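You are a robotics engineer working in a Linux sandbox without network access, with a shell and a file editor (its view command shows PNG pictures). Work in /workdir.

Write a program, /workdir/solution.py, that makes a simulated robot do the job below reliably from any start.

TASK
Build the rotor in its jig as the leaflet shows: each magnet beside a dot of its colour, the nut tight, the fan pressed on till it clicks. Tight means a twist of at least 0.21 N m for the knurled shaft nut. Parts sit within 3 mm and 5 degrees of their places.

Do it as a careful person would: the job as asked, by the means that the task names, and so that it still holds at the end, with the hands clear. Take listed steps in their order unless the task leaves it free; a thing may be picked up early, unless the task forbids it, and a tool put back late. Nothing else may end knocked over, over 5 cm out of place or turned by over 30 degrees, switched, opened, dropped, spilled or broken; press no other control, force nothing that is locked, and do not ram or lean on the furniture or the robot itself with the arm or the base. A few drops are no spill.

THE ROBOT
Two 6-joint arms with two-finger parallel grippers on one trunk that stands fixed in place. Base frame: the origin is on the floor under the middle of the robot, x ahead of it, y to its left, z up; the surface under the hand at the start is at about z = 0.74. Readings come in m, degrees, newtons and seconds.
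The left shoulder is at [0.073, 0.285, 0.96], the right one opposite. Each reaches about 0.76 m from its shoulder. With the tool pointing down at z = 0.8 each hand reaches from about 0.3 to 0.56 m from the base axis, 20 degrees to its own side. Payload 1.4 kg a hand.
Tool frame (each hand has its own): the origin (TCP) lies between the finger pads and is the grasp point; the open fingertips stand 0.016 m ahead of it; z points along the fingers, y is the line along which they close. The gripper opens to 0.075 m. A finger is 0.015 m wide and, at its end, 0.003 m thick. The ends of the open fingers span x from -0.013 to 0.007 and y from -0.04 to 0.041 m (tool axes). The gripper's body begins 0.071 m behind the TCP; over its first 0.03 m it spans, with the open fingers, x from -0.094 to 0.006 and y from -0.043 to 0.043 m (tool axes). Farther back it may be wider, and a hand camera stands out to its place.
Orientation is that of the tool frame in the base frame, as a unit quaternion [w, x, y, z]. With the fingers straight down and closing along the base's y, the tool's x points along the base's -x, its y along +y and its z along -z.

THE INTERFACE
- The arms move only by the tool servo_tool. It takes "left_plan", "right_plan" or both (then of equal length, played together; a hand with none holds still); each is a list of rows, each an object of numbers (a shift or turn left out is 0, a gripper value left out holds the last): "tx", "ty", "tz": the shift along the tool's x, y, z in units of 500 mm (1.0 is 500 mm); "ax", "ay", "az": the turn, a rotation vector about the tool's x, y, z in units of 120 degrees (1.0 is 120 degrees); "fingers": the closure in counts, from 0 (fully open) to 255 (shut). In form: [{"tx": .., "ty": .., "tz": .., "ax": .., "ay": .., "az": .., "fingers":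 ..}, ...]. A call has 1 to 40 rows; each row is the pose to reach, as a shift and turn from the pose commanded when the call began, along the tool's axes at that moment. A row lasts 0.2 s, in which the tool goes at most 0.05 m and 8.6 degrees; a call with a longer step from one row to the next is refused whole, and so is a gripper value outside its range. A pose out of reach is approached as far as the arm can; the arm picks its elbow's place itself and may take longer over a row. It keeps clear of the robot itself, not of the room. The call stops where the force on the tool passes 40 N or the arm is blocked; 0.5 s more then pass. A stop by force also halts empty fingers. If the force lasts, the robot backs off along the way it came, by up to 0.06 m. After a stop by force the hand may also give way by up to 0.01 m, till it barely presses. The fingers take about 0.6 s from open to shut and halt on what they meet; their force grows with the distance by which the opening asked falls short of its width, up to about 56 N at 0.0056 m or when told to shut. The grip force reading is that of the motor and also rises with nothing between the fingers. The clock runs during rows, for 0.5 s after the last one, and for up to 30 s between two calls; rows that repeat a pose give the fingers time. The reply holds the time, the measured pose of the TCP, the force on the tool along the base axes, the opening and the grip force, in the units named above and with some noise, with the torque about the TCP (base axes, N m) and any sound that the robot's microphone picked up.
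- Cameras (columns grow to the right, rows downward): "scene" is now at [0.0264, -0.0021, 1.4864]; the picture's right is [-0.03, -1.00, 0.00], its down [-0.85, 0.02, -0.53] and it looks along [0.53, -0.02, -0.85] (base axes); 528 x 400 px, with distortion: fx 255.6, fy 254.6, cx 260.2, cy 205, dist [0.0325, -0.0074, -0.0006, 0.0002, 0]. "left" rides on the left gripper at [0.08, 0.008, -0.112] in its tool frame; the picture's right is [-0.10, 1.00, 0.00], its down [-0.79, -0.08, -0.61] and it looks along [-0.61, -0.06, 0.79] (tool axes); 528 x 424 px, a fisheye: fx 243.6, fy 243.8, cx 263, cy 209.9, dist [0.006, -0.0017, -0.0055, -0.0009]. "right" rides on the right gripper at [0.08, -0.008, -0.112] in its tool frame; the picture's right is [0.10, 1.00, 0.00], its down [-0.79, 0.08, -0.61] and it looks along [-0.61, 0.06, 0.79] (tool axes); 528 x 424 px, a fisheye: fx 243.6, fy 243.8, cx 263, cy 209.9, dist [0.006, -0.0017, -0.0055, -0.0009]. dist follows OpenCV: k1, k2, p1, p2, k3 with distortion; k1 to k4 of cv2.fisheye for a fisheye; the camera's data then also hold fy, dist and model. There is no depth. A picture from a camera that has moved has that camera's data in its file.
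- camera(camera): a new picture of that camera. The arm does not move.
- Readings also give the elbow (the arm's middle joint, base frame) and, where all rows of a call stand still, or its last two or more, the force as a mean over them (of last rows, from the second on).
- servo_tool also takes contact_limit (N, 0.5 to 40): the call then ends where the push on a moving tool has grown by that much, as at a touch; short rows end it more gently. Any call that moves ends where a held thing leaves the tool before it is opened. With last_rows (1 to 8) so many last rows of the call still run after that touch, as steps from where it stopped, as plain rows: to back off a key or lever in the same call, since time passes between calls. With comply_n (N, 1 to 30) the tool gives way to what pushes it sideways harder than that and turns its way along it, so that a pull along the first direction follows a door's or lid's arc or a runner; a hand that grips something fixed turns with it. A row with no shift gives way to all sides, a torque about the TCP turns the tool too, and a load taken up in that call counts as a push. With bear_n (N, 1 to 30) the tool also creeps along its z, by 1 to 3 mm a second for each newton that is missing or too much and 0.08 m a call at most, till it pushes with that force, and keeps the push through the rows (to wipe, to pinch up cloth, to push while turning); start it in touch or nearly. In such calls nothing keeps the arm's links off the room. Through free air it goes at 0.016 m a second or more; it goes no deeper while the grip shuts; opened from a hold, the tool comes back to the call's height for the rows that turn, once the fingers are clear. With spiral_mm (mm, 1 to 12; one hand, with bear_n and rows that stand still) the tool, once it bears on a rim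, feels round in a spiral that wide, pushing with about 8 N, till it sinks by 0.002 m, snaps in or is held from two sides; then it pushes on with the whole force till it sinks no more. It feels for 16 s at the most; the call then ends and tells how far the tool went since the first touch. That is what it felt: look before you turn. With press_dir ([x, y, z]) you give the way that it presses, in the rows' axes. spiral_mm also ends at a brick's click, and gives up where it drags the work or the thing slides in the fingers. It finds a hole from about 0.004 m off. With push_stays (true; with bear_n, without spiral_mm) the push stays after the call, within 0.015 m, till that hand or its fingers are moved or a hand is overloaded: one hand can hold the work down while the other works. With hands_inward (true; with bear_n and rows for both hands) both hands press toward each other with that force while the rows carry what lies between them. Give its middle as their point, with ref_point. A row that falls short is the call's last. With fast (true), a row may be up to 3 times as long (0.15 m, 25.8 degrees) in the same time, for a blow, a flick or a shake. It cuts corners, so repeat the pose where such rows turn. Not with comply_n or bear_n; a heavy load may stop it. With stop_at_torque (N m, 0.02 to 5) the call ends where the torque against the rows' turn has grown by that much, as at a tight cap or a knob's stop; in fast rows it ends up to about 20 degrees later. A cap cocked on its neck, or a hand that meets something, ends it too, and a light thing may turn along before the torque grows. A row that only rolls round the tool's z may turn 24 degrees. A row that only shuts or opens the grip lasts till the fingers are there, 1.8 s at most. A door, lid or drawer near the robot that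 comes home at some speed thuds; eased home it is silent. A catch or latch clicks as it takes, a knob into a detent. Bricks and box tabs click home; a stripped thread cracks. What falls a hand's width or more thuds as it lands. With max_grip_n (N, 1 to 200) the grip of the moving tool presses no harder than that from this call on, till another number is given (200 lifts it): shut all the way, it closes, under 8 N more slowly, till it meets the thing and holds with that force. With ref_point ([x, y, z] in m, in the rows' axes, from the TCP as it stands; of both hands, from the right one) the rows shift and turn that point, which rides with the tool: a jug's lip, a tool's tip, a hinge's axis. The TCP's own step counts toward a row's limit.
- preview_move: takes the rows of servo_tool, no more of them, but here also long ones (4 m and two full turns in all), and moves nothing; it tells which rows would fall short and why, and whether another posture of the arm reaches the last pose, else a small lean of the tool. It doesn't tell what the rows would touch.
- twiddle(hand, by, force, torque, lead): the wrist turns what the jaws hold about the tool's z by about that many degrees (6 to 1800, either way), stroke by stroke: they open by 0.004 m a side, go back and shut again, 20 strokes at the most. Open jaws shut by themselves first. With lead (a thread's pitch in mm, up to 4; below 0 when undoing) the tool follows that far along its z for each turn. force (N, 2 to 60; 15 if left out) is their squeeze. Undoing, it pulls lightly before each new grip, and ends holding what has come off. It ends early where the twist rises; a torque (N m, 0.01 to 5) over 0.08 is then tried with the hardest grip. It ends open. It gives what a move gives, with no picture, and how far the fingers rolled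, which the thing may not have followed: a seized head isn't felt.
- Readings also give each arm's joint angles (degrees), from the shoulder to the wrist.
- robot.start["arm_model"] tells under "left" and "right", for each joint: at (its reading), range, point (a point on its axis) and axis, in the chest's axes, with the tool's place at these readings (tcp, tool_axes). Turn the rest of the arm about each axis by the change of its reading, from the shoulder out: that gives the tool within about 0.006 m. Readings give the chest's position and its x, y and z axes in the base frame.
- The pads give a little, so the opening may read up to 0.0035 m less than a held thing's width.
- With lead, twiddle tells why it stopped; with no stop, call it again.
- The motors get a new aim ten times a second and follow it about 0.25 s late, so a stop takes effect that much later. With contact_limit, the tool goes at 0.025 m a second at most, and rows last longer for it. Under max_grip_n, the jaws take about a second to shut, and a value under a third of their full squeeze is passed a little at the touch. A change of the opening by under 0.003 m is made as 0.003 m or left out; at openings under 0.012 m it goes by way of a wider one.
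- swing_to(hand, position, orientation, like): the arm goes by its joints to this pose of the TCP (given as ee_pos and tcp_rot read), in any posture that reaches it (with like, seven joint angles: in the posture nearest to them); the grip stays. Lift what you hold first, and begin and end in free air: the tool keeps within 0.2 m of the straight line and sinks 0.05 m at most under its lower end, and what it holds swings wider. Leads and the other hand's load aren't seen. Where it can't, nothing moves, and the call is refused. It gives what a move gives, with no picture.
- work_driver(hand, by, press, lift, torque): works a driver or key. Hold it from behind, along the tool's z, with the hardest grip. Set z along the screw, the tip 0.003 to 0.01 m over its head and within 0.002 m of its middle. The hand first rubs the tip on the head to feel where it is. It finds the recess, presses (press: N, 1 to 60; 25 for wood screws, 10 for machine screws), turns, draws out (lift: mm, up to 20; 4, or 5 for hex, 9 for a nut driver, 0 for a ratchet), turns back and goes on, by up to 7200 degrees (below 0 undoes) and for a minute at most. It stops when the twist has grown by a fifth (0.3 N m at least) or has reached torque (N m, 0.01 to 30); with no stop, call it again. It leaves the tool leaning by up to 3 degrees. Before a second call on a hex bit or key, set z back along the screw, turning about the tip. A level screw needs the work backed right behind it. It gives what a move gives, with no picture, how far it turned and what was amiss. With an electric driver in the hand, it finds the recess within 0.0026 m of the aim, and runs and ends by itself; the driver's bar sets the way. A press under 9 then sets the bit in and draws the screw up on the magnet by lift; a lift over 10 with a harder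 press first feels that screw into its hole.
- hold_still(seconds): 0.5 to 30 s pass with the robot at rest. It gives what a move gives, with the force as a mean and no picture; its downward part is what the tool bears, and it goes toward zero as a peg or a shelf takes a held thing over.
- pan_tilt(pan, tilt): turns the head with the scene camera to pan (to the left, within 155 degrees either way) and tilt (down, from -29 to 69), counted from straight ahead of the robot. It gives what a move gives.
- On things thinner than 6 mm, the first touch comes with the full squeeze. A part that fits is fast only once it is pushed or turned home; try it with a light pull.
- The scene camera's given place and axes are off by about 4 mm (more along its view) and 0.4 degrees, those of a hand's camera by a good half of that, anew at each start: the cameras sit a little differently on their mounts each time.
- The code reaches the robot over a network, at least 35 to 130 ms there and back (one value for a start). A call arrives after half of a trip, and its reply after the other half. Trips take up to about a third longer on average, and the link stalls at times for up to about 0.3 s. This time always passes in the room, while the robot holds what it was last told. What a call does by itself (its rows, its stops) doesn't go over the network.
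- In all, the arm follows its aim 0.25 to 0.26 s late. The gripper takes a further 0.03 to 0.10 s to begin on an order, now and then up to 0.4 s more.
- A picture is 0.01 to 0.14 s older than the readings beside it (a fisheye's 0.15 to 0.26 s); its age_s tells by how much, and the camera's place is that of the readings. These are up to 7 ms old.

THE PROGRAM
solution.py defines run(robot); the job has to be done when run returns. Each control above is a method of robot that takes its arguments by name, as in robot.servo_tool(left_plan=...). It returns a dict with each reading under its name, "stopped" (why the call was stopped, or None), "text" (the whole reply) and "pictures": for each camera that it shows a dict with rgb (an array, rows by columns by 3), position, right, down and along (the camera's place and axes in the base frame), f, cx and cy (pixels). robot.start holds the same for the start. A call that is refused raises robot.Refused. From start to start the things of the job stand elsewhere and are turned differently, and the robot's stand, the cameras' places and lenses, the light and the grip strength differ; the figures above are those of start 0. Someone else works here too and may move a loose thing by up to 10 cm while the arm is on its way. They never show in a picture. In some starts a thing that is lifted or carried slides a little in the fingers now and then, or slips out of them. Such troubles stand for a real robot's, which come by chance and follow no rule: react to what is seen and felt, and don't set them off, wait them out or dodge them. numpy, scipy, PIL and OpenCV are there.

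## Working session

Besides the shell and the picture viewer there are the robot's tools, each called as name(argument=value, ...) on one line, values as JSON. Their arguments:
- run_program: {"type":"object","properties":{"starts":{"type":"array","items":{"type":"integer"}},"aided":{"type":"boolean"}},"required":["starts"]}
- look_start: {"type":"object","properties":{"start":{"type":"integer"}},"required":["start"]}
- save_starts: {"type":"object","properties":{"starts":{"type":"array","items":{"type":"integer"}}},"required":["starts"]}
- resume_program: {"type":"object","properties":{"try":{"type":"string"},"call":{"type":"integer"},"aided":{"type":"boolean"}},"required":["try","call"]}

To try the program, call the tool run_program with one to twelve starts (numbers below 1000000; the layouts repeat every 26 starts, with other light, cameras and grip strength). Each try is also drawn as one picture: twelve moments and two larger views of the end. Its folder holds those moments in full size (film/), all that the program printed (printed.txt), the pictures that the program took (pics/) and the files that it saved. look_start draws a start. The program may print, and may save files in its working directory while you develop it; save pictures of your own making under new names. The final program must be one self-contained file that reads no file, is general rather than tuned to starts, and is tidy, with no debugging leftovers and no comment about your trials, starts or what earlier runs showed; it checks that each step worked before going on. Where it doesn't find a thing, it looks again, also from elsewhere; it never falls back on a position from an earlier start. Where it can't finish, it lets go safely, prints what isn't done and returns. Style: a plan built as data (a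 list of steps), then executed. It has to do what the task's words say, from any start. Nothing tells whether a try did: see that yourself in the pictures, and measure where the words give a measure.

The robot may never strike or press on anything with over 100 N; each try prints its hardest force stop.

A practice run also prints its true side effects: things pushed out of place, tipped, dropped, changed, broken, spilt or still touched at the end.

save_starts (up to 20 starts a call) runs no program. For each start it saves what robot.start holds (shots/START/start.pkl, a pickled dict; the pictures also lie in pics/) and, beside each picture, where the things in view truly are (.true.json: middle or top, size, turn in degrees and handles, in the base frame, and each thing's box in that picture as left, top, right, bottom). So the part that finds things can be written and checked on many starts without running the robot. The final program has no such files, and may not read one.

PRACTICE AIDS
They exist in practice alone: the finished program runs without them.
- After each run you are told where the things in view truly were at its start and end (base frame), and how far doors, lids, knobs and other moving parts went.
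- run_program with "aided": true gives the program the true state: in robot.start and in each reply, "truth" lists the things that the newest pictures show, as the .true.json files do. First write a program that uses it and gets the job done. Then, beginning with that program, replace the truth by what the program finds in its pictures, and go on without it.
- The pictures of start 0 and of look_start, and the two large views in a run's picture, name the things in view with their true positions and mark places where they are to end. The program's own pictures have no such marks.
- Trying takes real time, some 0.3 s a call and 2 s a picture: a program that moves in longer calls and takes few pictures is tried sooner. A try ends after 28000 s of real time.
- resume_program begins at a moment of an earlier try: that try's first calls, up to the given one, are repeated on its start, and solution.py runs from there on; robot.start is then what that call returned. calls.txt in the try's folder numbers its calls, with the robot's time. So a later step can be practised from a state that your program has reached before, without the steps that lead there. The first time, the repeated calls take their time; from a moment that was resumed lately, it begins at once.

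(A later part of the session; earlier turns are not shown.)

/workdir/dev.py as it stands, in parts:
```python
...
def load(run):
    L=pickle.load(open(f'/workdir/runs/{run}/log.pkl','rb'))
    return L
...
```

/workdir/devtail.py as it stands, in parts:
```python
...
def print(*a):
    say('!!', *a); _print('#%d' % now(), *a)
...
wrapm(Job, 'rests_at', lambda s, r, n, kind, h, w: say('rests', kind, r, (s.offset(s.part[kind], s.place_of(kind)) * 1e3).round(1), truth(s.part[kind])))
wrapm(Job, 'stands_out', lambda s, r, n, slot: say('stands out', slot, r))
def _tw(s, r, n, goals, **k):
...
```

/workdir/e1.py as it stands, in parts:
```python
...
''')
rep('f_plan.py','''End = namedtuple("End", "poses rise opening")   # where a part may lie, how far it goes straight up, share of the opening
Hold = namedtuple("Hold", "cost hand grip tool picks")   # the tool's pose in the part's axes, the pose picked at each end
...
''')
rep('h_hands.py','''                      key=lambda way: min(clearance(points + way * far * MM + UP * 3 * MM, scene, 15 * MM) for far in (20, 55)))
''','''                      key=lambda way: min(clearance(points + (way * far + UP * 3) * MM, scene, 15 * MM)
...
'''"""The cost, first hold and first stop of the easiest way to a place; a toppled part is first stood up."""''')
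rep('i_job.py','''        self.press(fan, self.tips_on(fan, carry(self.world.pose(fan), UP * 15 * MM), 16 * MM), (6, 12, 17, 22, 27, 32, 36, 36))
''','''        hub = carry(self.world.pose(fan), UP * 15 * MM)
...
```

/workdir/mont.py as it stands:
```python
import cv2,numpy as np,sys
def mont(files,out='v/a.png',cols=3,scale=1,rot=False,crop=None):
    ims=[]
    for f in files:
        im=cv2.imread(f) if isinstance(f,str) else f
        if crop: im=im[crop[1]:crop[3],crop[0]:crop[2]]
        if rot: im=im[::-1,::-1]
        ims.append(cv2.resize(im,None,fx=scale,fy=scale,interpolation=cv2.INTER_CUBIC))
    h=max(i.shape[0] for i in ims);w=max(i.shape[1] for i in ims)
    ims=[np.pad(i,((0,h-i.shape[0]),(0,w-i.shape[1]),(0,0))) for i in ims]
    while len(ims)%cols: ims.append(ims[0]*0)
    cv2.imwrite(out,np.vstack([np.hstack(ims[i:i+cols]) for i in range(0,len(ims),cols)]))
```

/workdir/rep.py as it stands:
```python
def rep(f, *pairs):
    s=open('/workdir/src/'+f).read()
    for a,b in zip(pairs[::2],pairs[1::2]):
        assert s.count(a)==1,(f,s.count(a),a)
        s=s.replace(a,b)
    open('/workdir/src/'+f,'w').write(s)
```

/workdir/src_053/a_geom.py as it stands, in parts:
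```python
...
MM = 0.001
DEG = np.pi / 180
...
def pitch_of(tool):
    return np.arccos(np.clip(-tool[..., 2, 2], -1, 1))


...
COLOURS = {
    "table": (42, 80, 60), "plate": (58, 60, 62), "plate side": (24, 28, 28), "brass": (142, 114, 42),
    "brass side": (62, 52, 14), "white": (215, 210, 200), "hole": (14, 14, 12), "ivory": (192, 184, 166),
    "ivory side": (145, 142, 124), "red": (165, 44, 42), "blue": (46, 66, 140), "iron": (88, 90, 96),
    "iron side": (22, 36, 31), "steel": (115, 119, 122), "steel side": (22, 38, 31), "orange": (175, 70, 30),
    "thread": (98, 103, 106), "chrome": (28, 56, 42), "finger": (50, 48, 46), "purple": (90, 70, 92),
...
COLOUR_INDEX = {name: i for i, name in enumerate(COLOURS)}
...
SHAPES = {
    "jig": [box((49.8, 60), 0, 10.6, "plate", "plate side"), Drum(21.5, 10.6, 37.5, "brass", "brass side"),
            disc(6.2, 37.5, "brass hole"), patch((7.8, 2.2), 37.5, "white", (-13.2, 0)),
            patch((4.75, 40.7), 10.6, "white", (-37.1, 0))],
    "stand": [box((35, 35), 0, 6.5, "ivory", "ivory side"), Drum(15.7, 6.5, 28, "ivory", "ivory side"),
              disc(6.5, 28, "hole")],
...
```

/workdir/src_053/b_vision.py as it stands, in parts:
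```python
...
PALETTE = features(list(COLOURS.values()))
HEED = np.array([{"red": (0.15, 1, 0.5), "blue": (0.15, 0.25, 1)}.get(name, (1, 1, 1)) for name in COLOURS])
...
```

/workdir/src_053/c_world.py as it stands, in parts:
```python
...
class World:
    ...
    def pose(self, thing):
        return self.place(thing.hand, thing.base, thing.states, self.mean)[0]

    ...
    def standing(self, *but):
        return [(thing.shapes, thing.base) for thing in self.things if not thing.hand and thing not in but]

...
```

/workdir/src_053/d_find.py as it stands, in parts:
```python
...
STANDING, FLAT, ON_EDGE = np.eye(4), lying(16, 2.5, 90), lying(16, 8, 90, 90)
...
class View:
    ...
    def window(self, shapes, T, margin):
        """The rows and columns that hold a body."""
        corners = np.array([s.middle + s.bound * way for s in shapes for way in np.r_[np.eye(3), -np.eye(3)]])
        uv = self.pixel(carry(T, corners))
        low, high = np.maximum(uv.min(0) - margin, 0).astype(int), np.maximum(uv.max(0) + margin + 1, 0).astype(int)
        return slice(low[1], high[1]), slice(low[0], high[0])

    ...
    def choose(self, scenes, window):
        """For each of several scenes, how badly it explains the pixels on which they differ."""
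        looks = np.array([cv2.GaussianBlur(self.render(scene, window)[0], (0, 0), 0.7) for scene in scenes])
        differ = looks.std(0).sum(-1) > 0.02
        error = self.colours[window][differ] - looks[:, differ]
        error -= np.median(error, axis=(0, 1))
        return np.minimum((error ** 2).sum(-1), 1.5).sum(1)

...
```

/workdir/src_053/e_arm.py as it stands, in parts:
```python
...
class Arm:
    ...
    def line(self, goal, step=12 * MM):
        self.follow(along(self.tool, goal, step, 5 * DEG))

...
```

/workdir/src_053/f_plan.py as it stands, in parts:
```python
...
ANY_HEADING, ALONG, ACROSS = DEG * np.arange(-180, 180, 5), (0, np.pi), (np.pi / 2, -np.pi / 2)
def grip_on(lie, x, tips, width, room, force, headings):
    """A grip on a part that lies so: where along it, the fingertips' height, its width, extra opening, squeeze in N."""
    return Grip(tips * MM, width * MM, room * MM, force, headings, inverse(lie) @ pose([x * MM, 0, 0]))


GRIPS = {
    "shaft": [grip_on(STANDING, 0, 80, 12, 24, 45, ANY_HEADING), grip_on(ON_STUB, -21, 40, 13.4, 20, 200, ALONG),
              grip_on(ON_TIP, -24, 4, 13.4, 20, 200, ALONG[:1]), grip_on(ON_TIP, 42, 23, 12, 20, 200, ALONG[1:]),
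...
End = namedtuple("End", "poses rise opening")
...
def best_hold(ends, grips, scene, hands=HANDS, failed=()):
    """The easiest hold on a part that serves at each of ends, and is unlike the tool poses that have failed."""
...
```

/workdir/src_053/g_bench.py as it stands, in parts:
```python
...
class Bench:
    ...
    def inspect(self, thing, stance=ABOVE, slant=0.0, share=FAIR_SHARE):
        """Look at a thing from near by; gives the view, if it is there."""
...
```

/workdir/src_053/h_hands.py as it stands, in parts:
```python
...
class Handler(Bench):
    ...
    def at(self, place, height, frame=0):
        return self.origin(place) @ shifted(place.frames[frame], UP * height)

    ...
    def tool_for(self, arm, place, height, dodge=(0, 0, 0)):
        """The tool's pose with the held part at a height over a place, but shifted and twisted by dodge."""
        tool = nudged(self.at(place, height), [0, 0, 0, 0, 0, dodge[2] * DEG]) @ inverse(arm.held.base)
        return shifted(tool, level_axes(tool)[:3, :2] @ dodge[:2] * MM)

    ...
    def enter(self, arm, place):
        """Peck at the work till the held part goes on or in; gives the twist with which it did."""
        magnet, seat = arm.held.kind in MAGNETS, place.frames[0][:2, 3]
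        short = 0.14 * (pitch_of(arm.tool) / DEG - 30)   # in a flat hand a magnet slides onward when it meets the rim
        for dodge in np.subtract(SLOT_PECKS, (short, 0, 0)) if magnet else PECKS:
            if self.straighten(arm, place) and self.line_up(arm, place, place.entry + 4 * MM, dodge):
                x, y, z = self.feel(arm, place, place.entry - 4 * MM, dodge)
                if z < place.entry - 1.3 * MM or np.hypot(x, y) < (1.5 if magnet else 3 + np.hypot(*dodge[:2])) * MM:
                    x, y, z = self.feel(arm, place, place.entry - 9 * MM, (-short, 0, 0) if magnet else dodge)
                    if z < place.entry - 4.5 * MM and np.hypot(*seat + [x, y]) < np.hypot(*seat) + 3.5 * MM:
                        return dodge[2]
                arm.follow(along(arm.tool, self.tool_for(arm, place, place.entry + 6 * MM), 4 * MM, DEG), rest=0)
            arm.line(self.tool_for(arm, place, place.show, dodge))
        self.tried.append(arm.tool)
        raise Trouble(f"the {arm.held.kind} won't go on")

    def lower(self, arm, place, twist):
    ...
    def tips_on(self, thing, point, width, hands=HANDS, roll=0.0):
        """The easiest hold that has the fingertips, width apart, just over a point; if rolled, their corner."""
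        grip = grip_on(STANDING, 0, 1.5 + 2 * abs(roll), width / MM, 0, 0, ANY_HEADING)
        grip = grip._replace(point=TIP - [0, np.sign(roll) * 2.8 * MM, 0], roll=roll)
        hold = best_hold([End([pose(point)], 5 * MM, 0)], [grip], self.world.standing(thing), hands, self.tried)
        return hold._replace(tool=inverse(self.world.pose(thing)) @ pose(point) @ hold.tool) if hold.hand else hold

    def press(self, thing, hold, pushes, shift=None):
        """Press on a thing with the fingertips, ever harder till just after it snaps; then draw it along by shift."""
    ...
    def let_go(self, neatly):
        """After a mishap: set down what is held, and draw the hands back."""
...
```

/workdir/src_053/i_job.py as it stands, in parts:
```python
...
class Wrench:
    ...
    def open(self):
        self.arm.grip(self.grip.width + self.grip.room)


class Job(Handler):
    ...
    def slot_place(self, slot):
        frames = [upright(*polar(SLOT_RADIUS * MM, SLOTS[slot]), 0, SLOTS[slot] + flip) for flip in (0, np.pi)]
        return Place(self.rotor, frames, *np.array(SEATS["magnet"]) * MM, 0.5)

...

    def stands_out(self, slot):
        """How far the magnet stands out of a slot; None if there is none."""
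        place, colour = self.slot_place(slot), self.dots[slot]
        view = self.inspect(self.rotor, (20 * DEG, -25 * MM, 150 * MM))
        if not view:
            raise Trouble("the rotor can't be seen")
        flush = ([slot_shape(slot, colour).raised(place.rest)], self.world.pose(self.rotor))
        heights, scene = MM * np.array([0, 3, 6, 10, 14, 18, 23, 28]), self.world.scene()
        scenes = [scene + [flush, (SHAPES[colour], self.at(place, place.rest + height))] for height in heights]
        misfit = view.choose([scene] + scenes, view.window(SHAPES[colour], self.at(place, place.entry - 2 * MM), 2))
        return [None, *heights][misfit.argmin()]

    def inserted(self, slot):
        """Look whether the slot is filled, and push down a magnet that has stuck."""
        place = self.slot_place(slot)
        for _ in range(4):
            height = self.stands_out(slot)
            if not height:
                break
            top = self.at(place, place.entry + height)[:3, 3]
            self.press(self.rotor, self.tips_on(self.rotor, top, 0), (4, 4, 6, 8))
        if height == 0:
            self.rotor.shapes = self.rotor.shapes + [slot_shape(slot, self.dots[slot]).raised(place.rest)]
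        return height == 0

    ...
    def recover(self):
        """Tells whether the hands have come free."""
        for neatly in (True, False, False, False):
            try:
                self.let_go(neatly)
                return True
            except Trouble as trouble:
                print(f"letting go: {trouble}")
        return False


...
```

```bash
cd /workdir && cat src/d_find.py; cat dev.py
```

```text
# ---------------------------------------------------------------- finding things in a picture

def lying(foot, height, tip, roll=0):
    """The pose of a toppled part whose foot points along x, from mm and degrees."""
    return pose(np.array([foot, 0, height]) * MM, Rotation.from_euler("YZ", [-tip, roll], degrees=True).as_matrix())


BENCH = np.array([[0.22, -0.58], [0.92, 0.58]])
STANDING, FLAT, ON_EDGE = np.eye(4), lying(16, 2.5, 90), lying(16, 8, 90, 90)
ON_TIP, ON_STUB = lying(55, 35.9, 106), lying(48, 4.8, 57)
ON_RIM = {"core": lying(16, 28, 90), "nut": lying(6, 14, 90), "fan": lying(7.5, 27, 90)}
LEANING = lying(2, 48, 74)   # the ring can't stand on its rim; let go like this, it tips onto its foot
OVERTURNED = {"core": lying(0, 32, 180), "ring": lying(0, 13, 180), "fan": lying(0, 15, 180)}
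HALF_TURN, FULL_TURN = DEG * np.arange(-90, 90, 15), DEG * np.arange(0, 360, 15)
Look = namedtuple("Look", "shapes lie yaws onward", defaults=[STANDING, [0], STANDING])
LOOKS = {   # the ways in which a thing may stand or lie, the turns at which to seek it so, and how to lay it next
    **{kind: [Look(SHAPES[kind])] for kind in ("jig", "stand")},
    **{colour: [Look(SHAPES[colour], lie, HALF_TURN) for lie in (STANDING, FLAT, ON_EDGE)] for colour in MAGNETS},
    "shaft": [Look(SHAPES["shaft"][:-1]), *(Look(SHAPES["shaft"][:-1], lie, FULL_TURN) for lie in (ON_TIP, ON_STUB))],
    "core": [Look([SHAPES["core"][0], disc(24, 32, "plate"), disc(17, 32.1, "iron"), disc(6.4, 32.2, "hole")]),
             Look(SHAPES["core"][:1], ON_RIM["core"], HALF_TURN),
             Look(SHAPES["core"][:1], OVERTURNED["core"], [], ON_RIM["core"])],
    "ring": [Look(SHAPES["ring"]), Look(SHAPES["ring"], OVERTURNED["ring"], [], LEANING)],
    "nut": [Look(SHAPES["nut"]), Look(SHAPES["nut"], ON_RIM["nut"], HALF_TURN)],
    "fan": [Look(SHAPES["fan"]), Look(SHAPES["fan"], ON_RIM["fan"], HALF_TURN),
            Look(SHAPES["fan"], OVERTURNED["fan"], [], ON_RIM["fan"])],
    "holder": [Look(SHAPES["holder"] + [box((8, 2.5), 15, 37, "purple", "purple", at, outline=False) for at in POCKETS],
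                    yaws=DEG * np.arange(-174, 1, 6))],
}
PLAIN = ("plate", "plate side", "white", "ivory", "ivory side")
Fit = namedtuple("Fit", "likeness pose shapes")
NO_FIT = Fit(0.0, None, None)


class View:
    """A picture from a known place, with the spot on the bench that lies behind each pixel."""

    def __init__(self, picture, camera):
        self.picture, self.camera, self.eye = picture, camera, camera[:3, 3]
        uv = np.dstack(np.meshgrid(*map(np.arange, picture.rgb.shape[1::-1])))
        self.rays = (picture.directions(uv) @ camera[:3, :3].T).reshape(picture.rgb.shape)
        self.ground = self.level(self.rays, TABLE)
        self.bench = ((self.ground > BENCH[0]) & (self.ground < BENCH[1])).all(-1) & picture.holds(uv)
        self.colours = features(picture.rgb)
        green = self.bench & (self.colours[..., 1] < -0.25)
        self.colours -= np.median(self.colours[green], axis=0) if green.any() else PALETTE[0]

    def level(self, rays, z):
        return self.eye[:2] + rays[..., :2] * (z - self.eye[2]) / np.minimum(rays[..., 2:], -1e-6)

    def pixel(self, points):
        return self.picture.pixels((points - self.eye) @ self.camera[:3, :3])

    def window(self, shapes, T, margin):
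        """The rows and columns that hold a body."""
        corners = np.array([s.middle + s.bound * way for s in shapes for way in np.r_[np.eye(3), -np.eye(3)]])
        uv = self.pixel(carry(T, corners))
        low, high = np.maximum(uv.min(0) - margin, 0).astype(int), np.maximum(uv.max(0) + margin + 1, 0).astype(int)
        return slice(low[1], high[1]), slice(low[0], high[0])

    def render(self, scene, window):
        """The colours, less the bench's, and the owners that a scene would give in a window."""
        rays = self.rays[window]
        _, colour, owner = cast(scene, self.eye, rays.reshape(-1, 3))
        return (PALETTE - PALETTE[0])[colour].reshape(rays.shape), owner.reshape(rays.shape[:2])

    def blank(self, scene):
        """Paint over what a scene explains; whatever lies on the jig's plate or on a holder stays."""
        expected = cast(scene, self.eye, self.rays.reshape(-1, 3))[1].reshape(self.bench.shape)
        square = np.ones((3, 3))
        covered = cv2.dilate(np.uint8(expected > 0), square)
        odd = covered.copy()
        for name, index in list(COLOUR_INDEX.items())[1:]:
            there = expected == index
            if there.any():
                unlike = np.linalg.norm(self.colours - np.median(self.colours[there], axis=0), axis=-1) > 0.33
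                odd &= (cv2.dilate(np.uint8(there), square) == 0) | unlike & (name in PLAIN)
        self.colours[(covered > cv2.morphologyEx(odd, cv2.MORPH_OPEN, square)) | ~self.bench] = 0

    def keep(self, colour):
        """Paint over all but what has the hue of a colour."""
        own, heed = PALETTE[COLOUR_INDEX[colour]] - PALETTE[0], HEED[COLOUR_INDEX[colour]] * [0, 1, 1]
        alike = np.linalg.norm((self.colours - own) * heed, axis=-1, keepdims=True) < 0.45 * np.linalg.norm(own * heed)
        self.colours = alike * own.astype(np.float32)

    def leaflet(self):
        """The leaflet's pose, from the lower edge of the largest bright patch."""
        bright = (self.bench & (self.colours[..., 0] > 0.45)).astype(np.uint8)
        _, labels, stats, _ = cv2.connectedComponentsWithStats(bright)
        sheet = labels == 1 + stats[1:, cv2.CC_STAT_AREA].argmax()
        columns = np.flatnonzero(sheet.any(0))
        x, y = self.ground[len(sheet) - 1 - sheet[::-1, columns].argmax(0), columns].T
        slope, start = siegelslopes(x, y)
        ends = y[np.abs(start + slope * y - x) < 10 * MM]
        middle = (ends.min() + ends.max()) / 2
        return upright(start + slope * middle, middle, TABLE, -np.arctan(slope))

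    def patches(self):
        """Middle and half size, in pixels, of each patch that isn't of the bench's colour."""
        odd = self.bench & (np.linalg.norm(cv2.blur(self.colours, (2, 2)) * [0.7, 1, 0.7], axis=-1) > 0.33)
        joined = cv2.morphologyEx(odd.astype(np.uint8), cv2.MORPH_CLOSE, np.ones((3, 3)))
        _, _, stats, _ = cv2.connectedComponentsWithStats(joined)
        return [(s[:2] + s[2:4] // 2, s[2:4] // 2) for s in stats[1:] if s[4] >= 12]

    def match(self, shapes, T, reach):
        """Slide the looks of a body over the picture; gives the best fit."""
        rows, columns = self.window(shapes, T, 3)
        template, owner = self.render([(shapes, T)], (rows, columns))
        if not (owner >= 0).any():
            return Fit(0.0, T, shapes)
        template = cv2.GaussianBlur(template, (0, 0), 0.8)
        mask = cv2.dilate((owner >= 0).astype(np.float32), np.ones((5, 5)))
        padded = np.pad(self.colours, ((reach[1],) * 2, (reach[0],) * 2, (0, 0)))
        area = padded[rows.start:, columns.start:][:len(mask) + 2 * reach[1], :mask.shape[1] + 2 * reach[0]]
        own = (template ** 2).sum()
        energy = cv2.matchTemplate((area ** 2).sum(-1), mask, cv2.TM_CCORR)
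        likeness = 2 * cv2.matchTemplate(area, template, cv2.TM_CCORR) / (own + energy)
        _, best, _, at = cv2.minMaxLoc(likeness)
        middle = carry(T, shapes[0].middle)
        ray = self.picture.directions(self.pixel(middle) + at - reach)[0] @ self.camera[:3, :3].T
        return Fit(best, shifted(T, np.r_[self.level(ray, middle[2]) - middle[:2], 0]), shapes)

    def find(self, looks):
        """The best fit of each of several kinds of thing, given with their looks; no two are in the same place."""
        kinds, places, fits = list(looks), [], []
        for (u, v), half in self.patches():
            for kind in kinds:
                fit = max((self.match(look.shapes, upright(*self.ground[v, u], TABLE, yaw) @ look.lie, half + 6)
                           for look in looks[kind] for yaw in look.yaws), key=lambda fit: fit.likeness)
                at = self.pixel(carry(fit.pose, fit.shapes[0].middle))
                place = next((i for i, other in enumerate(places) if np.linalg.norm(at - other) < 7), len(places))
                places[place:place + 1] = [at]
                fits.append((kind, place, fit))
        table = {(kind, place): fit for kind, place, fit in sorted(fits, key=lambda entry: entry[2].likeness)}
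        rows = [[table.get((kind, place), NO_FIT) for place in range(len(places) + len(kinds))] for kind in kinds]
        picks = linear_sum_assignment([[fit.likeness for fit in row] for row in rows], maximize=True)[1]
        return {kind: row[pick] for kind, row, pick in zip(kinds, rows, picks)}

    def choose(self, scenes, window):
        """For each of several scenes, how badly it explains the pixels on which they differ."""
        looks = np.array([cv2.GaussianBlur(self.render(scene, window)[0], (0, 0), 0.7) for scene in scenes])
        differ = looks.std(0).sum(-1) > 0.02
        error = self.colours[window][differ] - looks[:, differ]
        error -= np.median(error, axis=(0, 1))
        return np.minimum((error ** 2).sum(-1), 1.5).sum(1)

    def sample(self, points):
        return self.picture.sample(((points - self.eye) @ self.camera[:3, :3])[None], self.colours)[0]

    def tints(self, points):
        """How much redder and how much bluer than the bench each point looks."""
        return self.sample(points)[:, 1:] * [1, -1]
import os
os.environ['OMP_NUM_THREADS']=os.environ['OPENBLAS_NUM_THREADS']='1'
import glob,pickle
for f in sorted(glob.glob('/workdir/src/*.py')): exec(compile(open(f).read(),f,'exec'))
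from mont import mont
np.set_printoptions(linewidth=200,precision=2,suppress=True)
def overlay(scene,pic,C,scale=3,bodies=None,spacing=3,gamma=.75):
    O=Outline(scene,pic,C,[k for k in range(len(scene)) if any(s.outline for s in scene[k][0])] if bodies is None else bodies,spacing)
    im=cv2.resize((255*(pic.rgb/255.)**gamma).astype(np.uint8)[...,::-1],None,fx=scale,fy=scale,interpolation=cv2.INTER_CUBIC)
    for u in pic.pixels(O.ray@C[:3,:3]): cv2.circle(im,(int(round((u[0]+.5)*scale-.5)),int(round((u[1]+.5)*scale-.5))),1 if scale>2 else 0,(255,0,255),-1)
    return im
def start(s): return pickle.load(open(f'/workdir/shots/{s}/start.pkl','rb'))
def readpose(st,h):
    q=st[h+'_tcp_rot'];return pose(st[h+'_ee_pos'],Rotation.from_quat(q[1:]+q[:1]).as_matrix())
KIND={'collared shaft':'shaft','slotted core':'core','brass end ring':'ring','knurled shaft nut':'nut','cooling fan':'fan','magnet holder':'holder','shaft holder':'stand','red magnet':'red','blue magnet':'blue'}
def truthposes(T):
    out=[]
    for t in T:
        k=KIND.get(t['name'])
        if k: out.append((k,upright(*t['centre'][:2],t['foot_top_z'][0],(t['yaw']+(0 if k=='holder' else 90))*DEG)))
    return out
STAND={23:(.605,.19),6:(.655,.19),10:(.655,.29),14:(.605,.19)}
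def layout(s):
    import truth
    L=truthposes(truth.things(s%26))
    if not any(k=='stand' for k,T in L): L.append(('stand',upright(*STAND[s%26],TABLE)))
    S=[T for k,T in L if k=='stand'][0]
    return [('jig',upright(S[0,3]-.07,S[1,3]-.14,TABLE))]+L
def mmdeg(v): return np.asarray(v)*[1e3,1e3,1e3,1/DEG,1/DEG,1/DEG]
def show(w,name,pic,scale=3,**k):
    im=overlay(w.scene(),pic,w.camera(name,pic,w.mean)[0],scale,**k)
    return im if name=='scene' else im[::-1,::-1]
def load(run):
    L=pickle.load(open(f'/workdir/runs/{run}/log.pkl','rb'))
    return L
def unpack(p): return Picture({**p,'rgb':cv2.imdecode(p['rgb'],1)})
import sys,types,io
class U(pickle.Unpickler):
    def find_class(self,m,n): return globals()[n] if m=='sol' else super().find_class(m,n)
def unp(b): return U(io.BytesIO(b)).load()
def looks(run):
    "yield (n,name,options,picture,before,after)"
    pic=None
    for e in load(run):
        if e[0]=='call' and e[4].get('pictures'): pic=e[4]['pictures']
        if e[0]=='obs': yield e[1],e[2],e[3],unpack(pic[e[2]]),e[4],e[5]
def findrun(r):
    return os.path.basename(sorted(glob.glob(f'/workdir/runs/{r}*'))[0])

def _old(self,n):
    if n in ('top','side') and 'colour' in self.__dict__: return self.colour[self.planes[:,2].argmax() if n=='top' else self.planes[:,2].argmin()]
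    raise AttributeError(n)
Block.__getattr__=_old
```

```bash
cd /workdir && cat > t70.py <<'EOF'
from dev import *
C=pickle.load(open('so1.pkl','rb'))+pickle.load(open('so2.pkl','rb'))
N=['-',0,3,6,10,14,18,23,28]
def mis(col,R,heed,cap=1.5):
    looks=np.array([cv2.GaussianBlur(r,(0,0),0.7) for r in R]);differ=looks.std(0).sum(-1)>0.02
    e=col[differ]-looks[:,differ];e-=np.median(e,axis=(0,1))
    return np.minimum(((e*heed)**2).sum(-1),cap).sum(1)
for name,H in (('plain',lambda c:1),('heed',lambda c:HEED[COLOUR_INDEX[c]]),('hue',lambda c:np.array([0,1,1])),('hue.3',lambda c:np.array([.3,1,1]))):
    bad=[];marg={'red':[],'blue':[]};me={'red':[],'blue':[]}
    for run,n,slot,c,th,col,R in C:
        m=mis(col,R,H(c));k=m.argmin()
        if th is not None and abs(th)<=1:
            if k!=1: bad.append((run[:12],n,c,th,N[k]))
            marg[c].append((m[3:].min()-m[1])/(m[1]+1e-6)); me[c].append((m[0]-m[1])/m[1])
        else: bad.append(('?',run[:12],n,c,th,N[k]))
    print(name,len(C));print('  ',bad)
    for c in marg: print('  ',c,'rel margin vs >=6',np.percentile(marg[c],[0,5,25,50]),'vs empty',np.percentile(me[c],[0,5,25,50]))
print({k:PALETTE[COLOUR_INDEX[k]]-PALETTE[0] for k in COLOURS})
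EOF
python3 t70.py
```

```text
plain 232
   [('?', '050_start68', 311, 'blue', None, '-'), ('?', '053_start76', 275, 'red', None, '-'), ('?', '053_start85', 169, 'red', 17, 0), ('053_start85', 273, 'blue', 0, 10), ('053_start85', 296, 'blue', 0, 10), ('053_start85', 315, 'blue', 0, 10), ('053_start85', 338, 'blue', 0, 10), ('?', '053_start85', 378, 'blue', None, 10), ('?', '053_start85', 401, 'blue', None, 10), ('?', '053_start85', 424, 'blue', None, 10), ('?', '053_start85', 458, 'blue', None, 10), ('?', '053_start85', 479, 'blue', None, 0), ('?', '053_start85', 536, 'blue', None, '-'), ('?', '053_start87', 160, 'blue', None, '-'), ('?', '043_start24', 232, 'blue', None, '-'), ('?', '043_start24', 252, 'blue', None, '-'), ('?', '043_start24', 345, 'red', None, '-'), ('?', '048_start57', 157, 'red', None, 0), ('?', '048_start57', 219, 'red', None, 0), ('?', '048_start57', 253, 'blue', None, 0), ('?', '048_start57', 285, 'red', None, 0), ('?', '048_start57', 316, 'blue', None, 0), ('?', '048_start60', 232, 'red', None, '-'), ('?', '048_start63', 169, 'red', 18, 0)]
   red rel margin vs >=6 [0.44 0.82 1.08 1.7 ] vs empty [0.44 0.88 1.63 2.36]
   blue rel margin vs >=6 [-0.16  0.23  0.34  0.59] vs empty [0.32 0.84 1.87 3.32]
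heed 232
   [('?', '050_start68', 311, 'blue', None, '-'), ('?', '053_start76', 275, 'red', None, '-'), ('?', '053_start85', 169, 'red', 17, 0), ('?', '053_start85', 378, 'blue', None, 0), ('?', '053_start85', 401, 'blue', None, 0), ('?', '053_start85', 424, 'blue', None, 0), ('?', '053_start85', 458, 'blue', None, 0), ('?', '053_start85', 479, 'blue', None, 0), ('?', '053_start85', 536, 'blue', None, '-'), ('?', '053_start87', 160, 'blue', None, '-'), ('043_start21', 217, 'red', 0, '-'), ('?', '043_start24', 232, 'blue', None, '-'), ('?', '043_start24', 252, 'blue', None, '-'), ('?', '043_start24', 345, 'red', None, '-'), ('048_start55', 237, 'red', 0, '-'), ('?', '048_start57', 157, 'red', None, 0), ('?', '048_start57', 219, 'red', None, 0), ('?', '048_start57', 253, 'blue', None, 0), ('?', '048_start57', 285, 'red', None, 0), ('?', '048_start57', 316, 'blue', None, 0), ('?', '048_start60', 232, 'red', None, '-'), ('?', '048_start63', 169, 'red', 18, 0)]
   red rel margin vs >=6 [0.7  1.16 2.31 2.9 ] vs empty [-0.12  0.41  1.77  3.43]
   blue rel margin vs >=6 [0.48 0.65 1.22 3.31] vs empty [1.   1.92 3.04 6.25]
hue 232
   [('?', '050_start68', 311, 'blue', None, '-'), ('?', '053_start76', 275, 'red', None, '-'), ('?', '053_start85', 169, 'red', 17, 0), ('?', '053_start85', 378, 'blue', None, 0), ('?', '053_start85', 401, 'blue', None, 0), ('?', '053_start85', 424, 'blue', None, 0), ('?', '053_start85', 458, 'blue', None, 0), ('?', '053_start85', 479, 'blue', None, 0), ('?', '053_start85', 536, 'blue', None, '-'), ('?', '053_start87', 160, 'blue', None, '-'), ('043_start21', 217, 'red', 0, '-'), ('?', '043_start24', 232, 'blue', None, '-'), ('?', '043_start24', 252, 'blue', None, '-'), ('?', '043_start24', 345, 'red', None, '-'), ('048_start55', 237, 'red', 0, '-'), ('?',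 '048_start57', 157, 'red', None, 0), ('?', '048_start57', 219, 'red', None, 0), ('?', '048_start57', 253, 'blue', None, 0), ('?', '048_start57', 285, 'red', None, 0), ('?', '048_start57', 316, 'blue', None, 0), ('?', '048_start60', 232, 'red', None, '-'), ('?', '048_start63', 169, 'red', 18, 0)]
   red rel margin vs >=6 [0.8  1.21 2.1  2.55] vs empty [-0.14  0.34  1.7   3.09]
   blue rel margin vs >=6 [0.35 0.47 0.84 1.28] vs empty [0.72 1.16 1.91 3.06]
hue.3 232
   [('?', '050_start68', 311, 'blue', None, '-'), ('?', '053_start76', 275, 'red', None, '-'), ('?', '053_start85', 169, 'red', 17, 0), ('?', '053_start85', 378, 'blue', None, 0), ('?', '053_start85', 401, 'blue', None, 0), ('?', '053_start85', 424, 'blue', None, 0), ('?', '053_start85', 458, 'blue', None, 0), ('?', '053_start85', 479, 'blue', None, 0), ('?', '053_start85', 536, 'blue', None, '-'), ('?', '053_start87', 160, 'blue', None, '-'), ('043_start21', 217, 'red', 0, '-'), ('?', '043_start24', 232, 'blue', None, '-'), ('?', '043_start24', 252, 'blue', None, '-'), ('?', '043_start24', 345, 'red', None, '-'), ('?', '048_start57', 157, 'red', None, 0), ('?', '048_start57', 219, 'red', None, 0), ('?', '048_start57', 253, 'blue', None, 0), ('?', '048_start57', 285, 'red', None, 0), ('?', '048_start57', 316, 'blue', None, 0), ('?', '048_start60', 232, 'red', None, '-'), ('?', '048_start63', 169, 'red', 18, 0)]
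   red rel margin vs >=6 [0.74 1.19 1.91 2.34] vs empty [-0.07  0.42  1.81  3.2 ]
   blue rel margin vs >=6 [0.34 0.43 0.75 1.11] vs empty [0.75 0.9  1.94 3.01]
{'table': array([0., 0., 0.], dtype=float32), 'plate': array([-0.02,  0.49, -0.02], dtype=float32), 'plate side': array([-0.46,  0.42, -0.02], dtype=float32), 'brass': array([0.32, 0.72, 0.76], dtype=float32), 'brass side': array([-0.19,  0.66,  0.76], dtype=float32), 'white': array([0.82, 0.54, 0.06], dtype=float32), 'hole': array([-0.75,  0.52,  0.08], dtype=float32), 'ivory': array([0.72, 0.56, 0.11], dtype=float32), 'ivory side': array([0.53, 0.54, 0.12], dtype=float32), 'red': array([0.08, 1.64, 0.49], dtype=float32), 'blue': array([ 0.07,  0.23, -0.62], dtype=float32), 'iron': array([ 0.24,  0.5 , -0.04], dtype=float32), 'iron side': array([-0.41,  0.19, -0.03], dtype=float32), 'steel': array([ 0.42,  0.49, -0.01], dtype=float32), 'steel side': array([-0.39,  0.15, -0.02], dtype=float32), 'orange': array([0.19, 1.33, 0.86], dtype=float32), 'thread': array([ 0.32,  0.47, -0.02], dtype=float32), 'chrome': array([-0.22,  0.01, -0.01], dtype=float32), 'finger': array([-0.14,  0.55,  0.05], dtype=float32), 'purple': array([ 0.17,  0.73, -0.08], dtype=float32), 'brass hole': array([-0.6 ,  0.81,  0.78], dtype=float32), 'paper': array([0.82, 0.54, 0.06], dtype=float32)}
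```

```bash
cd /workdir && cat > t71.py <<'EOF'
from dev import *
C=pickle.load(open('so1.pkl','rb'))+pickle.load(open('so2.pkl','rb'))
want=[('043_start21',217),('048_start55',237),('053_start85',169),('053_start85',273),('048_start63',169)]
rows=[]
for run,n,slot,c,th,col,R in C:
    if (run,n) in want:
        def vis(a):
            im=np.dstack([a[...,2]*-90+128,a[...,0]*90+100,a[...,1]*110+60]).clip(0,255).astype(np.uint8)[::-1,::-1]
            return cv2.resize(im,(230,230),interpolation=cv2.INTER_NEAREST)
        rows.append(np.hstack([vis(col)]+[vis(R[k]) for k in (0,1,2,4)]));print(run,n,c,col.shape)
cv2.imwrite('v/a.png',np.vstack(rows))
EOF
python3 t71.py
```

```text
053_start85 169 red (39, 46, 3)
053_start85 273 blue (36, 40, 3)
043_start21 217 red (39, 43, 3)
048_start55 237 red (38, 42, 3)
048_start63 169 red (41, 48, 3)
```

View /workdir/v/a.png

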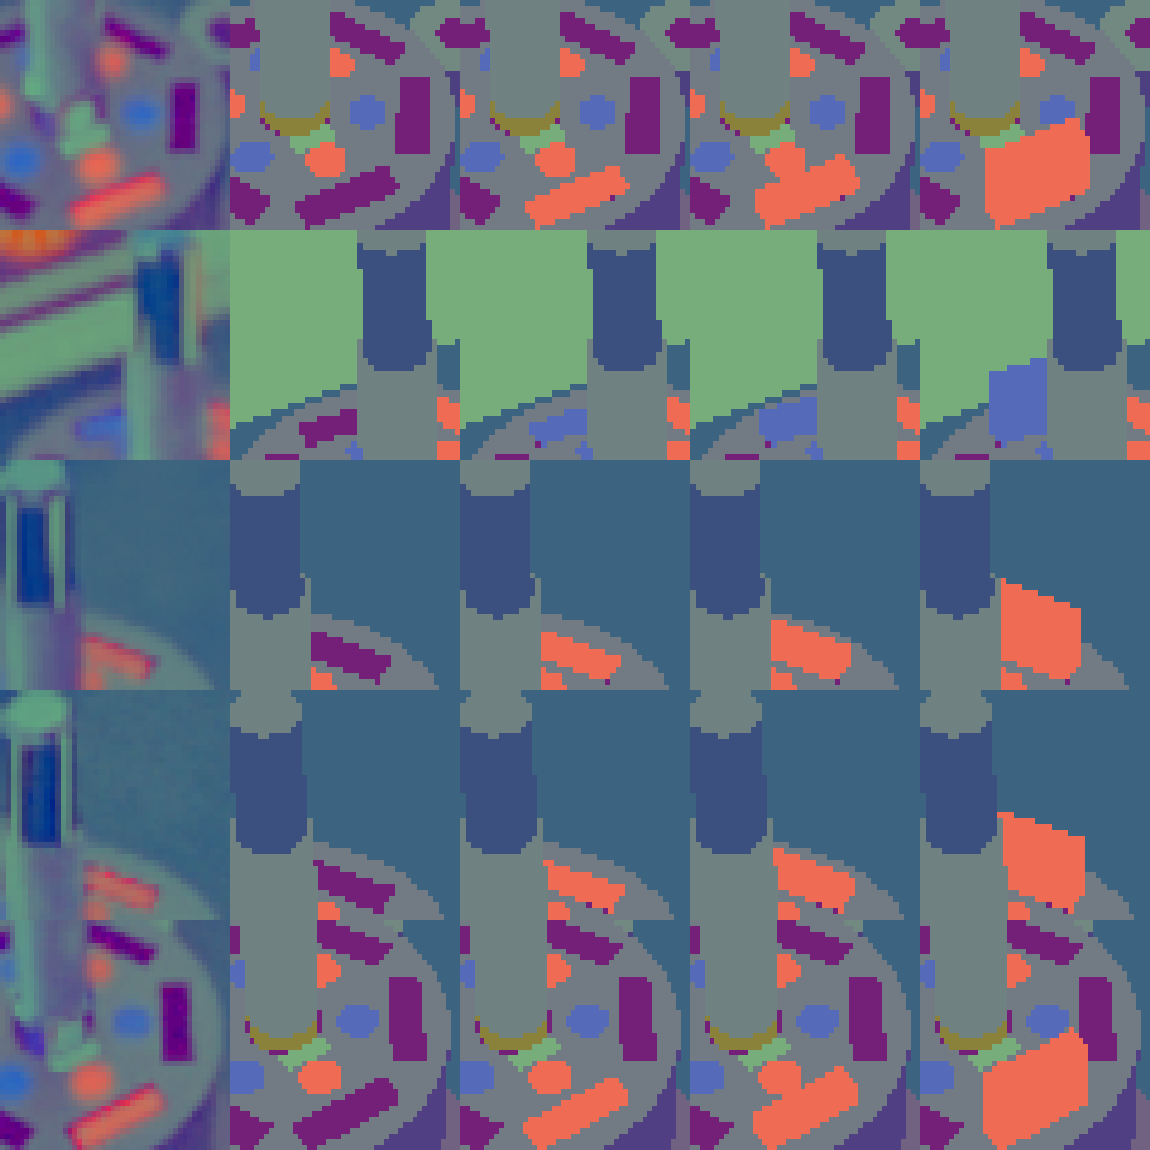

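```bash
cd /workdir && python3 - <<'EOF'
from rep import rep
rep('d_find.py','''    def choose(self, scenes, window):''','''    def choose(self, scenes, window, heed=1):''',
 '''        return np.minimum((error ** 2).sum(-1), 1.5).sum(1)''','''        return np.minimum(((error * heed) ** 2).sum(-1), 1.5).sum(1)''')
rep('i_job.py','''    def stands_out(self, slot):
        """How far the magnet stands out of a slot; None if there is none."""
        place, colour = self.slot_place(slot), self.dots[slot]
        view = self.inspect(self.rotor, (20 * DEG, -25 * MM, 150 * MM))
''','''    def stands_out(self, slot, slant):
        """How far the magnet stands out of a slot, told by its hue; None if there is none."""
        place, colour = self.slot_place(slot), self.dots[slot]
        view = self.inspect(self.rotor, (20 * DEG, -25 * MM, 150 * MM), slant)
''','''        misfit = view.choose([scene] + scenes, view.window(SHAPES[colour], self.at(place, place.entry - 2 * MM), 2))
        return [None, *heights][misfit.argmin()]
''','''        window = view.window(SHAPES[colour], self.at(place, place.entry - 2 * MM), 2)
        if view.choose([scene] + scenes, window).argmin() == 0:
            return None
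        return heights[view.choose(scenes, window, HEED[COLOUR_INDEX[colour]]).argmin()]
''','''        place = self.slot_place(slot)
        for _ in range(4):
            height = self.stands_out(slot)
            if not height:
                break
            top = self.at(place, place.entry + height)[:3, 3]
            self.press(self.rotor, self.tips_on(self.rotor, top, 0), (4, 4, 6, 8))
''','''        place = self.slot_place(slot)
        for slant in DEG * np.array([0, 35, -35, 0]):
            height = self.stands_out(slot, slant)
            if height == 0 or height is None and slant:
                break
            if height:
                top = self.at(place, place.entry + height)[:3, 3]
                self.press(self.rotor, self.tips_on(self.rotor, top, 0), (4, 4, 6, 8))
''','''        for neatly in (True, False, False, False):
            try:
                self.let_go(neatly)
                return True
            except Trouble as trouble:
                print(f"letting go: {trouble}")
        return False
''','''        for neatly in (True, True, False, False):
            try:
                self.let_go(neatly)
                break
            except Trouble as trouble:
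                print(f"letting go: {trouble}")
        return not any(arm.held for arm in self.arms.values())
''')
rep('h_hands.py','''        hold = best_hold([End([pose(point)], 5 * MM, 0)], [grip], self.world.standing(thing), hands, self.tried)
''','''        scene = self.world.standing() if thing is self.rotor else self.world.standing(thing)
        hold = best_hold([End([pose(point)], 5 * MM, 0)], [grip], scene, hands, self.tried)
''','''        short = 0.14 * (pitch_of(arm.tool) / DEG - 30)   # in a flat hand a magnet slides onward when it meets the rim
''','''        pitch = pitch_of(arm.tool)
        short = 0.14 * (pitch / DEG - 30)   # in a flat hand a magnet slides onward when it meets the rim
''','''            arm.line(self.tool_for(arm, place, place.show, dodge))
        self.tried''','''            arm.line(self.tool_for(arm, place, place.show, dodge))
            if pitch_of(arm.tool) > pitch + 15 * DEG:
                break
        self.tried''')
rep('f_plan.py','grip_on(STANDING, 0, 80, 12, 24, 45, ANY_HEADING)','grip_on(STANDING, 0, 80, 12, 24, 200, ANY_HEADING)')
EOF
sed -i "s/lambda s, r, n, slot: say('stands out', slot, r)/lambda s, r, n, slot, *a: say('stands out', slot, r)/" devtail.py
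grep -n "def standing" -A8 src/c_world.py; grep -n "def scene" -A8 src/c_world.py; grep -n "step 1 " -A75 runs/053_start86/trace.txt | cut -c1-220 | head -150
```

```text
133:    def standing(self, *but):
134-        return [(thing.shapes, thing.base) for thing in self.things if not thing.hand and thing not in but]
135-
136-    def view(self, name, picture):
137-        return View(picture, self.camera(name, picture, self.mean)[0])
138-
139-    def outline(self, name, picture, chosen, x):
140-        """The outline of the chosen bodies, and the pixels by which it moves per unit of each state."""
141-        bodies, (camera, steps) = self.bodies(x), self.camera(name, picture, x)
129:    def scene(self, *but):
130-        left_out = [self.things.index(thing) for thing in but]
131-        return [body[:2] for k, body in enumerate(self.bodies(self.mean)) if k not in left_out]
132-
133-    def standing(self, *but):
134-        return [(thing.shapes, thing.base) for thing in self.things if not thing.hand and thing not in but]
135-
136-    def view(self, name, picture):
137-        return View(picture, self.camera(name, picture, self.mean)[0])
9:==== step 1 set the shaft into the jig call 21 t 35.5 real 05:56:54
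10- #23 look r [-0.2  0.8  0.6] ji66 st95 fa100 co83 sh55 ri69 nu100
11- #25 look r [ 0.8 -1.8 -0.7] ho97 ji51 st96 co85 sh54 ri81 nu100
12-located shaft (607.5 -62.5 0.1) tilt 0.0,0.0 yaw -168.0 TRUE (605 -61 0) tilt 0 yaw 192 
13-way shaft 14.7 right cost 2.7 w12 pitch 48 via (557.0 38.6 -0.0) tilt -0.0,-0.0 yaw -90.4
14- #26 servo_tool r 200 F [4.5, 1.6, 0.8] M [-0.03, -0.03, -0.02] w 36.0 g 0.0 []
15- #28 look r [-0.8 -0.7 -1.9] ji87 st92 fa96 sh37 nu95
16- #29 settle 1 [ 0.4 -0.4 -0.5] bias [ 0.1 -0.1 -0.1]
17- #30 look r [-1.3  2.   0.9] ji84 st76 fa95 sh50 nu92
18- #31 settle 1 [ 0.6  0.4 -0.3] bias [ 0.3 -0.  -0.2]
19- #32 look r [0.1 0.2 0.4] ji84 st75 fa90 sh53 nu88
20- #32 settle 0 [-0.4  0.1 -0.5] bias [ 0.3 -0.  -0.2]
21- #33 servo_tool r 45 F [-4.3, -1.3, 0.8] M [0.0, 0.07, 0.01] w 10.5 g 38.9 []
22-attached shaft (607.5 -62.6 0.2) tilt -0.1,-0.3 yaw -166.9 TRUE (605 -62 0) tilt 0 yaw 191
23- #38 look r [-0.2  0.  -1.1] st79 co75 sh56 held shaft [ 0.4  0.2 -0.2  0.3 -0.2 -0.5]
24- #40 look r [-0.1  0.1 -0.2] st85 co74 sh59 held shaft [ 0.1  0.2 -0.1  0.1 -0.   0.2]
25- #43 settle 3 [0.6 0.3 0.4] bias [1.4 0.6 0.7]
26- #44 look r [ 0.2 -0.2 -0. ] st81 co73 sh58 held shaft [-0.  -0.1  0.  -0.1  0.  -0.1]
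27- #44 settle 0 [-0.1  0.2 -0. ] bias [1.4 0.6 0.7]
28- #46 look r [0.1 0.5 0.3] st78 co70 sh58 held shaft [-0.  -0.  -0.   0.   0.  -0.1]
29-   feel 24.0 (0, 0, 0) -> [ 0.3  0.8 24.2] F [-0.1, -0.7, -0.1] TRUE (554 39 24) tilt 1 yaw 268
30- #48 look r [ 0.2 -0.1 -0.1] st75 co72 sh53 held shaft [ 0.1  0.1 -0.   0.1 -0.   0. ]
31-   feel 19.0 (0, 0, 0) -> [ 0.2  1.  19.1] F [0.1, 0.5, -1.4] TRUE (554 39 19) tilt 1 yaw 268
32- #50 look r [ 0.3 -0.6  0.4] st92 co69 sh55 held shaft [-0.1 -0.1 -0.  -0.1  0.  -0.2]
33-   feel 10.0 (0, 0, 0) -> [-0.3  0.1 10.5] F [0.0, 0.5, -1.7] TRUE (554 39 9) tilt 1 yaw 268
34- #52 servo_tool r 200 F [-2.3, -1.7, -0.1] M [-0.04, 0.05, -0.03] w 35.5 g 0.0 []
35- #57 look l [-0.9 -0.1 -2.2] ho100 ji85 st90 fa95 co72 sh76 ri88 nu92
36-located shaft (557.9 36.2 6.0) tilt 0.0,0.0 yaw -92.0 TRUE (554 38 8) tilt 0 yaw 268 
37-way shaft 3.7 right cost 3.7 w12 pitch 43 direct
38- #59 servo_tool r 200 F [0.6, -1.1, 0.2] M [-0.01, 0.0, 0.06] w 35.5 g 0.0 []
39- #62 look r [-1.6  0.8  0.4] ji89 st88 co70 sh65 nu96
40- #63 settle 1 [0.3 1.8 0.5] bias [0.1 0.5 0.1]
41- #64 look r [-0.2  0.8 -0.2] ji80 st100 co63 sh60 nu90
42- #70 settle 6 [-0.3  1.  -0.1] bias [ 0.   0.6 -0.4]
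43- #71 look r [ 0.2 -0.4 -0.3] ji84 st100 co61 sh60 nu81
44- #71 settle 0 [-1.3  1.2 -0. ] bias [ 0.   0.6 -0.4]
45- #72 servo_tool r 45 F [-3.2, -2.3, 0.6] M [-0.01, 0.03, 0.02] w 10.7 g 36.0 []
46-attached shaft (558.4 36.1 6.2) tilt -0.2,0.2 yaw -93.1 TRUE (554 37 8) tilt 0 yaw 267
47- #77 look r [ 0.3 -1.9  0.3] ho100 ji52 st64 co61 sh53 ri84 held shaft [ 0.2  0.3 -0.6  0.6 -0.  -0.5]
48- #79 look r [0.2 0.1 0.2] ho100 ji54 st62 co67 sh53 ri90 held shaft [-0.1  0.5 -0.1  0.5  0.1 -0. ]
49- #81 settle 2 [0.3 0.6 1.1] bias [-0.2  0.5  0.1]
50- #83 look r [-0.1 -0.3  0.2] ho95 ji54 st52 co70 sh54 ri92 held shaft [ 0.7 -3.9 -0.1 -2.3 -0.5  0.1]
51-   feel 33.5 (0, 0, 0) -> [-1.   2.6 36.3] F [2.5, -0.8, 6.6] TRUE (485 -101 36) tilt 4 yaw -1
52- #85 look r [-0.7  1.2  0.4] ho92 ji56 st45 co65 sh24 ri87 held shaft [ 0.  0. -0.  0. -0. -0.]
53-   feel 28.5 (0, 0, 0) -> [-2.8 13.1 35.7] F [1.3, -0.2, 7.0] TRUE (484 -97 34) tilt 7 yaw -2
54- #88 look r [-0.3 -0.6 -1.3] ho100 ji51 st60 co60 sh52 ri90 held shaft [ 1.6 -9.5  0.4 -6.  -1.1  0.2]
55- #91 look r [-0.2  0.6  0.1] ho100 ji57 st63 sh58 ri90 held shaft [ 0.4 -2.5  0.4 -1.6 -0.3 -1. ]
56- #93 look r [-0.2  0.1  0. ] ho88 ji52 st26 co51 sh59 ri94 held shaft [ 0.  -0.1  0.1 -0.1 -0.  -0.4]
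57- #97 settle 4 [0.5 0.3 0.9] bias [0.4 0.9 1.1]
58- #99 look r [ 0.9 -1.7  0.5] ho86 ji52 st31 co45 sh61 ri91 held shaft [ 0.1 -0.8  0.1 -0.5 -0.1 -0.3]
59-   feel 33.5 (0, 0, 0) -> [-1.3 -0.1 37.2] F [-1.5, -1.7, 2.3] TRUE (485 -104 37) tilt 2 yaw -2
60- #101 look r [ 0.  -0.2  0.2] ho88 ji51 st28 co47 sh43 ri91 held shaft [ 0.8 -3.7 -0.3 -2.4 -0.5  0.3]
61-   feel 28.5 (0, 0, 0) -> [-1.6  4.2 36.7] F [-3.0, -0.8, 6.0] TRUE (485 -101 36) tilt 4 yaw -2
62- #104 look r [-0.5  0.4 -1.5] ho90 ji53 st20 co33 sh56 ri89 held shaft [ 0.5 -3.3  0.2 -2.1 -0.3 -0.1]
63- #106 look r [0.  0.3 0.4] ho85 ji54 st21 co26 sh59 ri90 held shaft [ 0.  -0.4  0.1 -0.3 -0.  -0.1]
64- #110 settle 4 [ 0.4 -0.3  0.6] bias [-0.2  1.   0.5]
65- #112 look r [ 0.6 -1.3  0.6] ho82 ji50 st21 co14 sh52 ri83 held shaft [ 0.4 -2.1 -0.  -1.3 -0.2 -0. ]
66-   feel 33.5 (-1.3, 0, 0) -> [-0.7 -0.3 37.6] F [2.1, -1.8, 4.4] TRUE (486 -104 37) tilt 2 yaw -2
67- #114 look r [-0.4  0.4  0.4] ho80 ji48 st22 sh12 ri85 held shaft [ 0.  0.  0.  0. -0. -0.]
68-   feel 28.5 (-1.3, 0, 0) -> [-2.4 10.3 37.4] F [-4.3, -1.0, 3.8] TRUE (486 -101 35) tilt 5 yaw -3
69- #117 look r [ 0.3 -0.3 -0.9] ho88 ji50 st21 sh26 ri88 held shaft [ 0. -0. -0. -0. -0.  0.]
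70- #117 look r [-0.   0.1 -0.1] ho88 ji50 st21 sh38 ri90 held shaft [  2.4 -12.8   1.2  -8.2  -1.6   0.9]
71- #117 look r [-0.  0. -0.] ho88 ji50 st21 sh40 ri90 held shaft [ 1.3 -2.7  1.2 -0.2 -0.1  2.1]
72- #120 look r [-0.7  0.3 -0.7] ho90 ji62 st14 co71 sh47 ri93 held shaft [ 0.1  0.1  0.   0.4 -0.   0.1]
73- #122 look r [ 0.8 -0.1  0.8] ho90 ji49 st13 co100 sh50 ri84 held shaft [ 0.2 -0.6  0.2 -0.  -0.   0.2]
74- #125 settle 3 [ 0.5 -0.2  0.7] bias [-0.3  1.   0.7]
75- #126 look r [-0.  -0.3 -0.8] ho81 ji46 st14 co100 sh52 ri79 held shaft [-0.   0.   0.   0.1  0.   0.1]
76- #127 settle 1 [-0.6 -0.2  1.2] bias [-0.4  1.   1. ]
77- #129 look r [ 0.4 -0.2  0.7] ho75 ji48 st13 co100 sh48 ri84 held shaft [ 0.2 -1.4  0.  -0.8 -0.2  1.2]
78-   feel 33.5 (1.3, 0, 0) -> [-0.2  1.8 36.9] F [-3.5, -0.2, 1.0] TRUE (485 -99 35) tilt 1 yaw -6
79- #131 look r [ 0.2 -0.7 -0.9] ho83 ji44 st9 sh38 ri83 held shaft [ 0.3 -1.8  0.1 -1.2 -0.2 -0.4]
80-   feel 28.5 (1.3, 0, 0) -> [-0.1  2.3 31.8] F [2.7, -1.9, 1.1] TRUE (485 -99 30) tilt 1 yaw -6
81- #133 look r [0.3 0.1 1.2] ho81 ji37 st3 co100 sh22 ri79 held shaft [ 0.  0. -0. -0. -0. -0.]
82-   feel 21.8 (0, 0, 0) -> [-1.2  8.1 31.6] F [-2.8, 0.0, 4.2] TRUE (485 -98 29) tilt 3 yaw -6
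83- #135 look r [1.  0.  0.1] ho81 ji32 st1 co100 sh26 ri77 held shaft [ 0. -0.  0. -0. -0.  0.]
84-   feel 21.8 (0, 0, 4) -> [-1.6  5.9 26.4] F [-4.5, 1.1, 0.3] TRUE (485 -98 24) tilt 2 yaw -2
```

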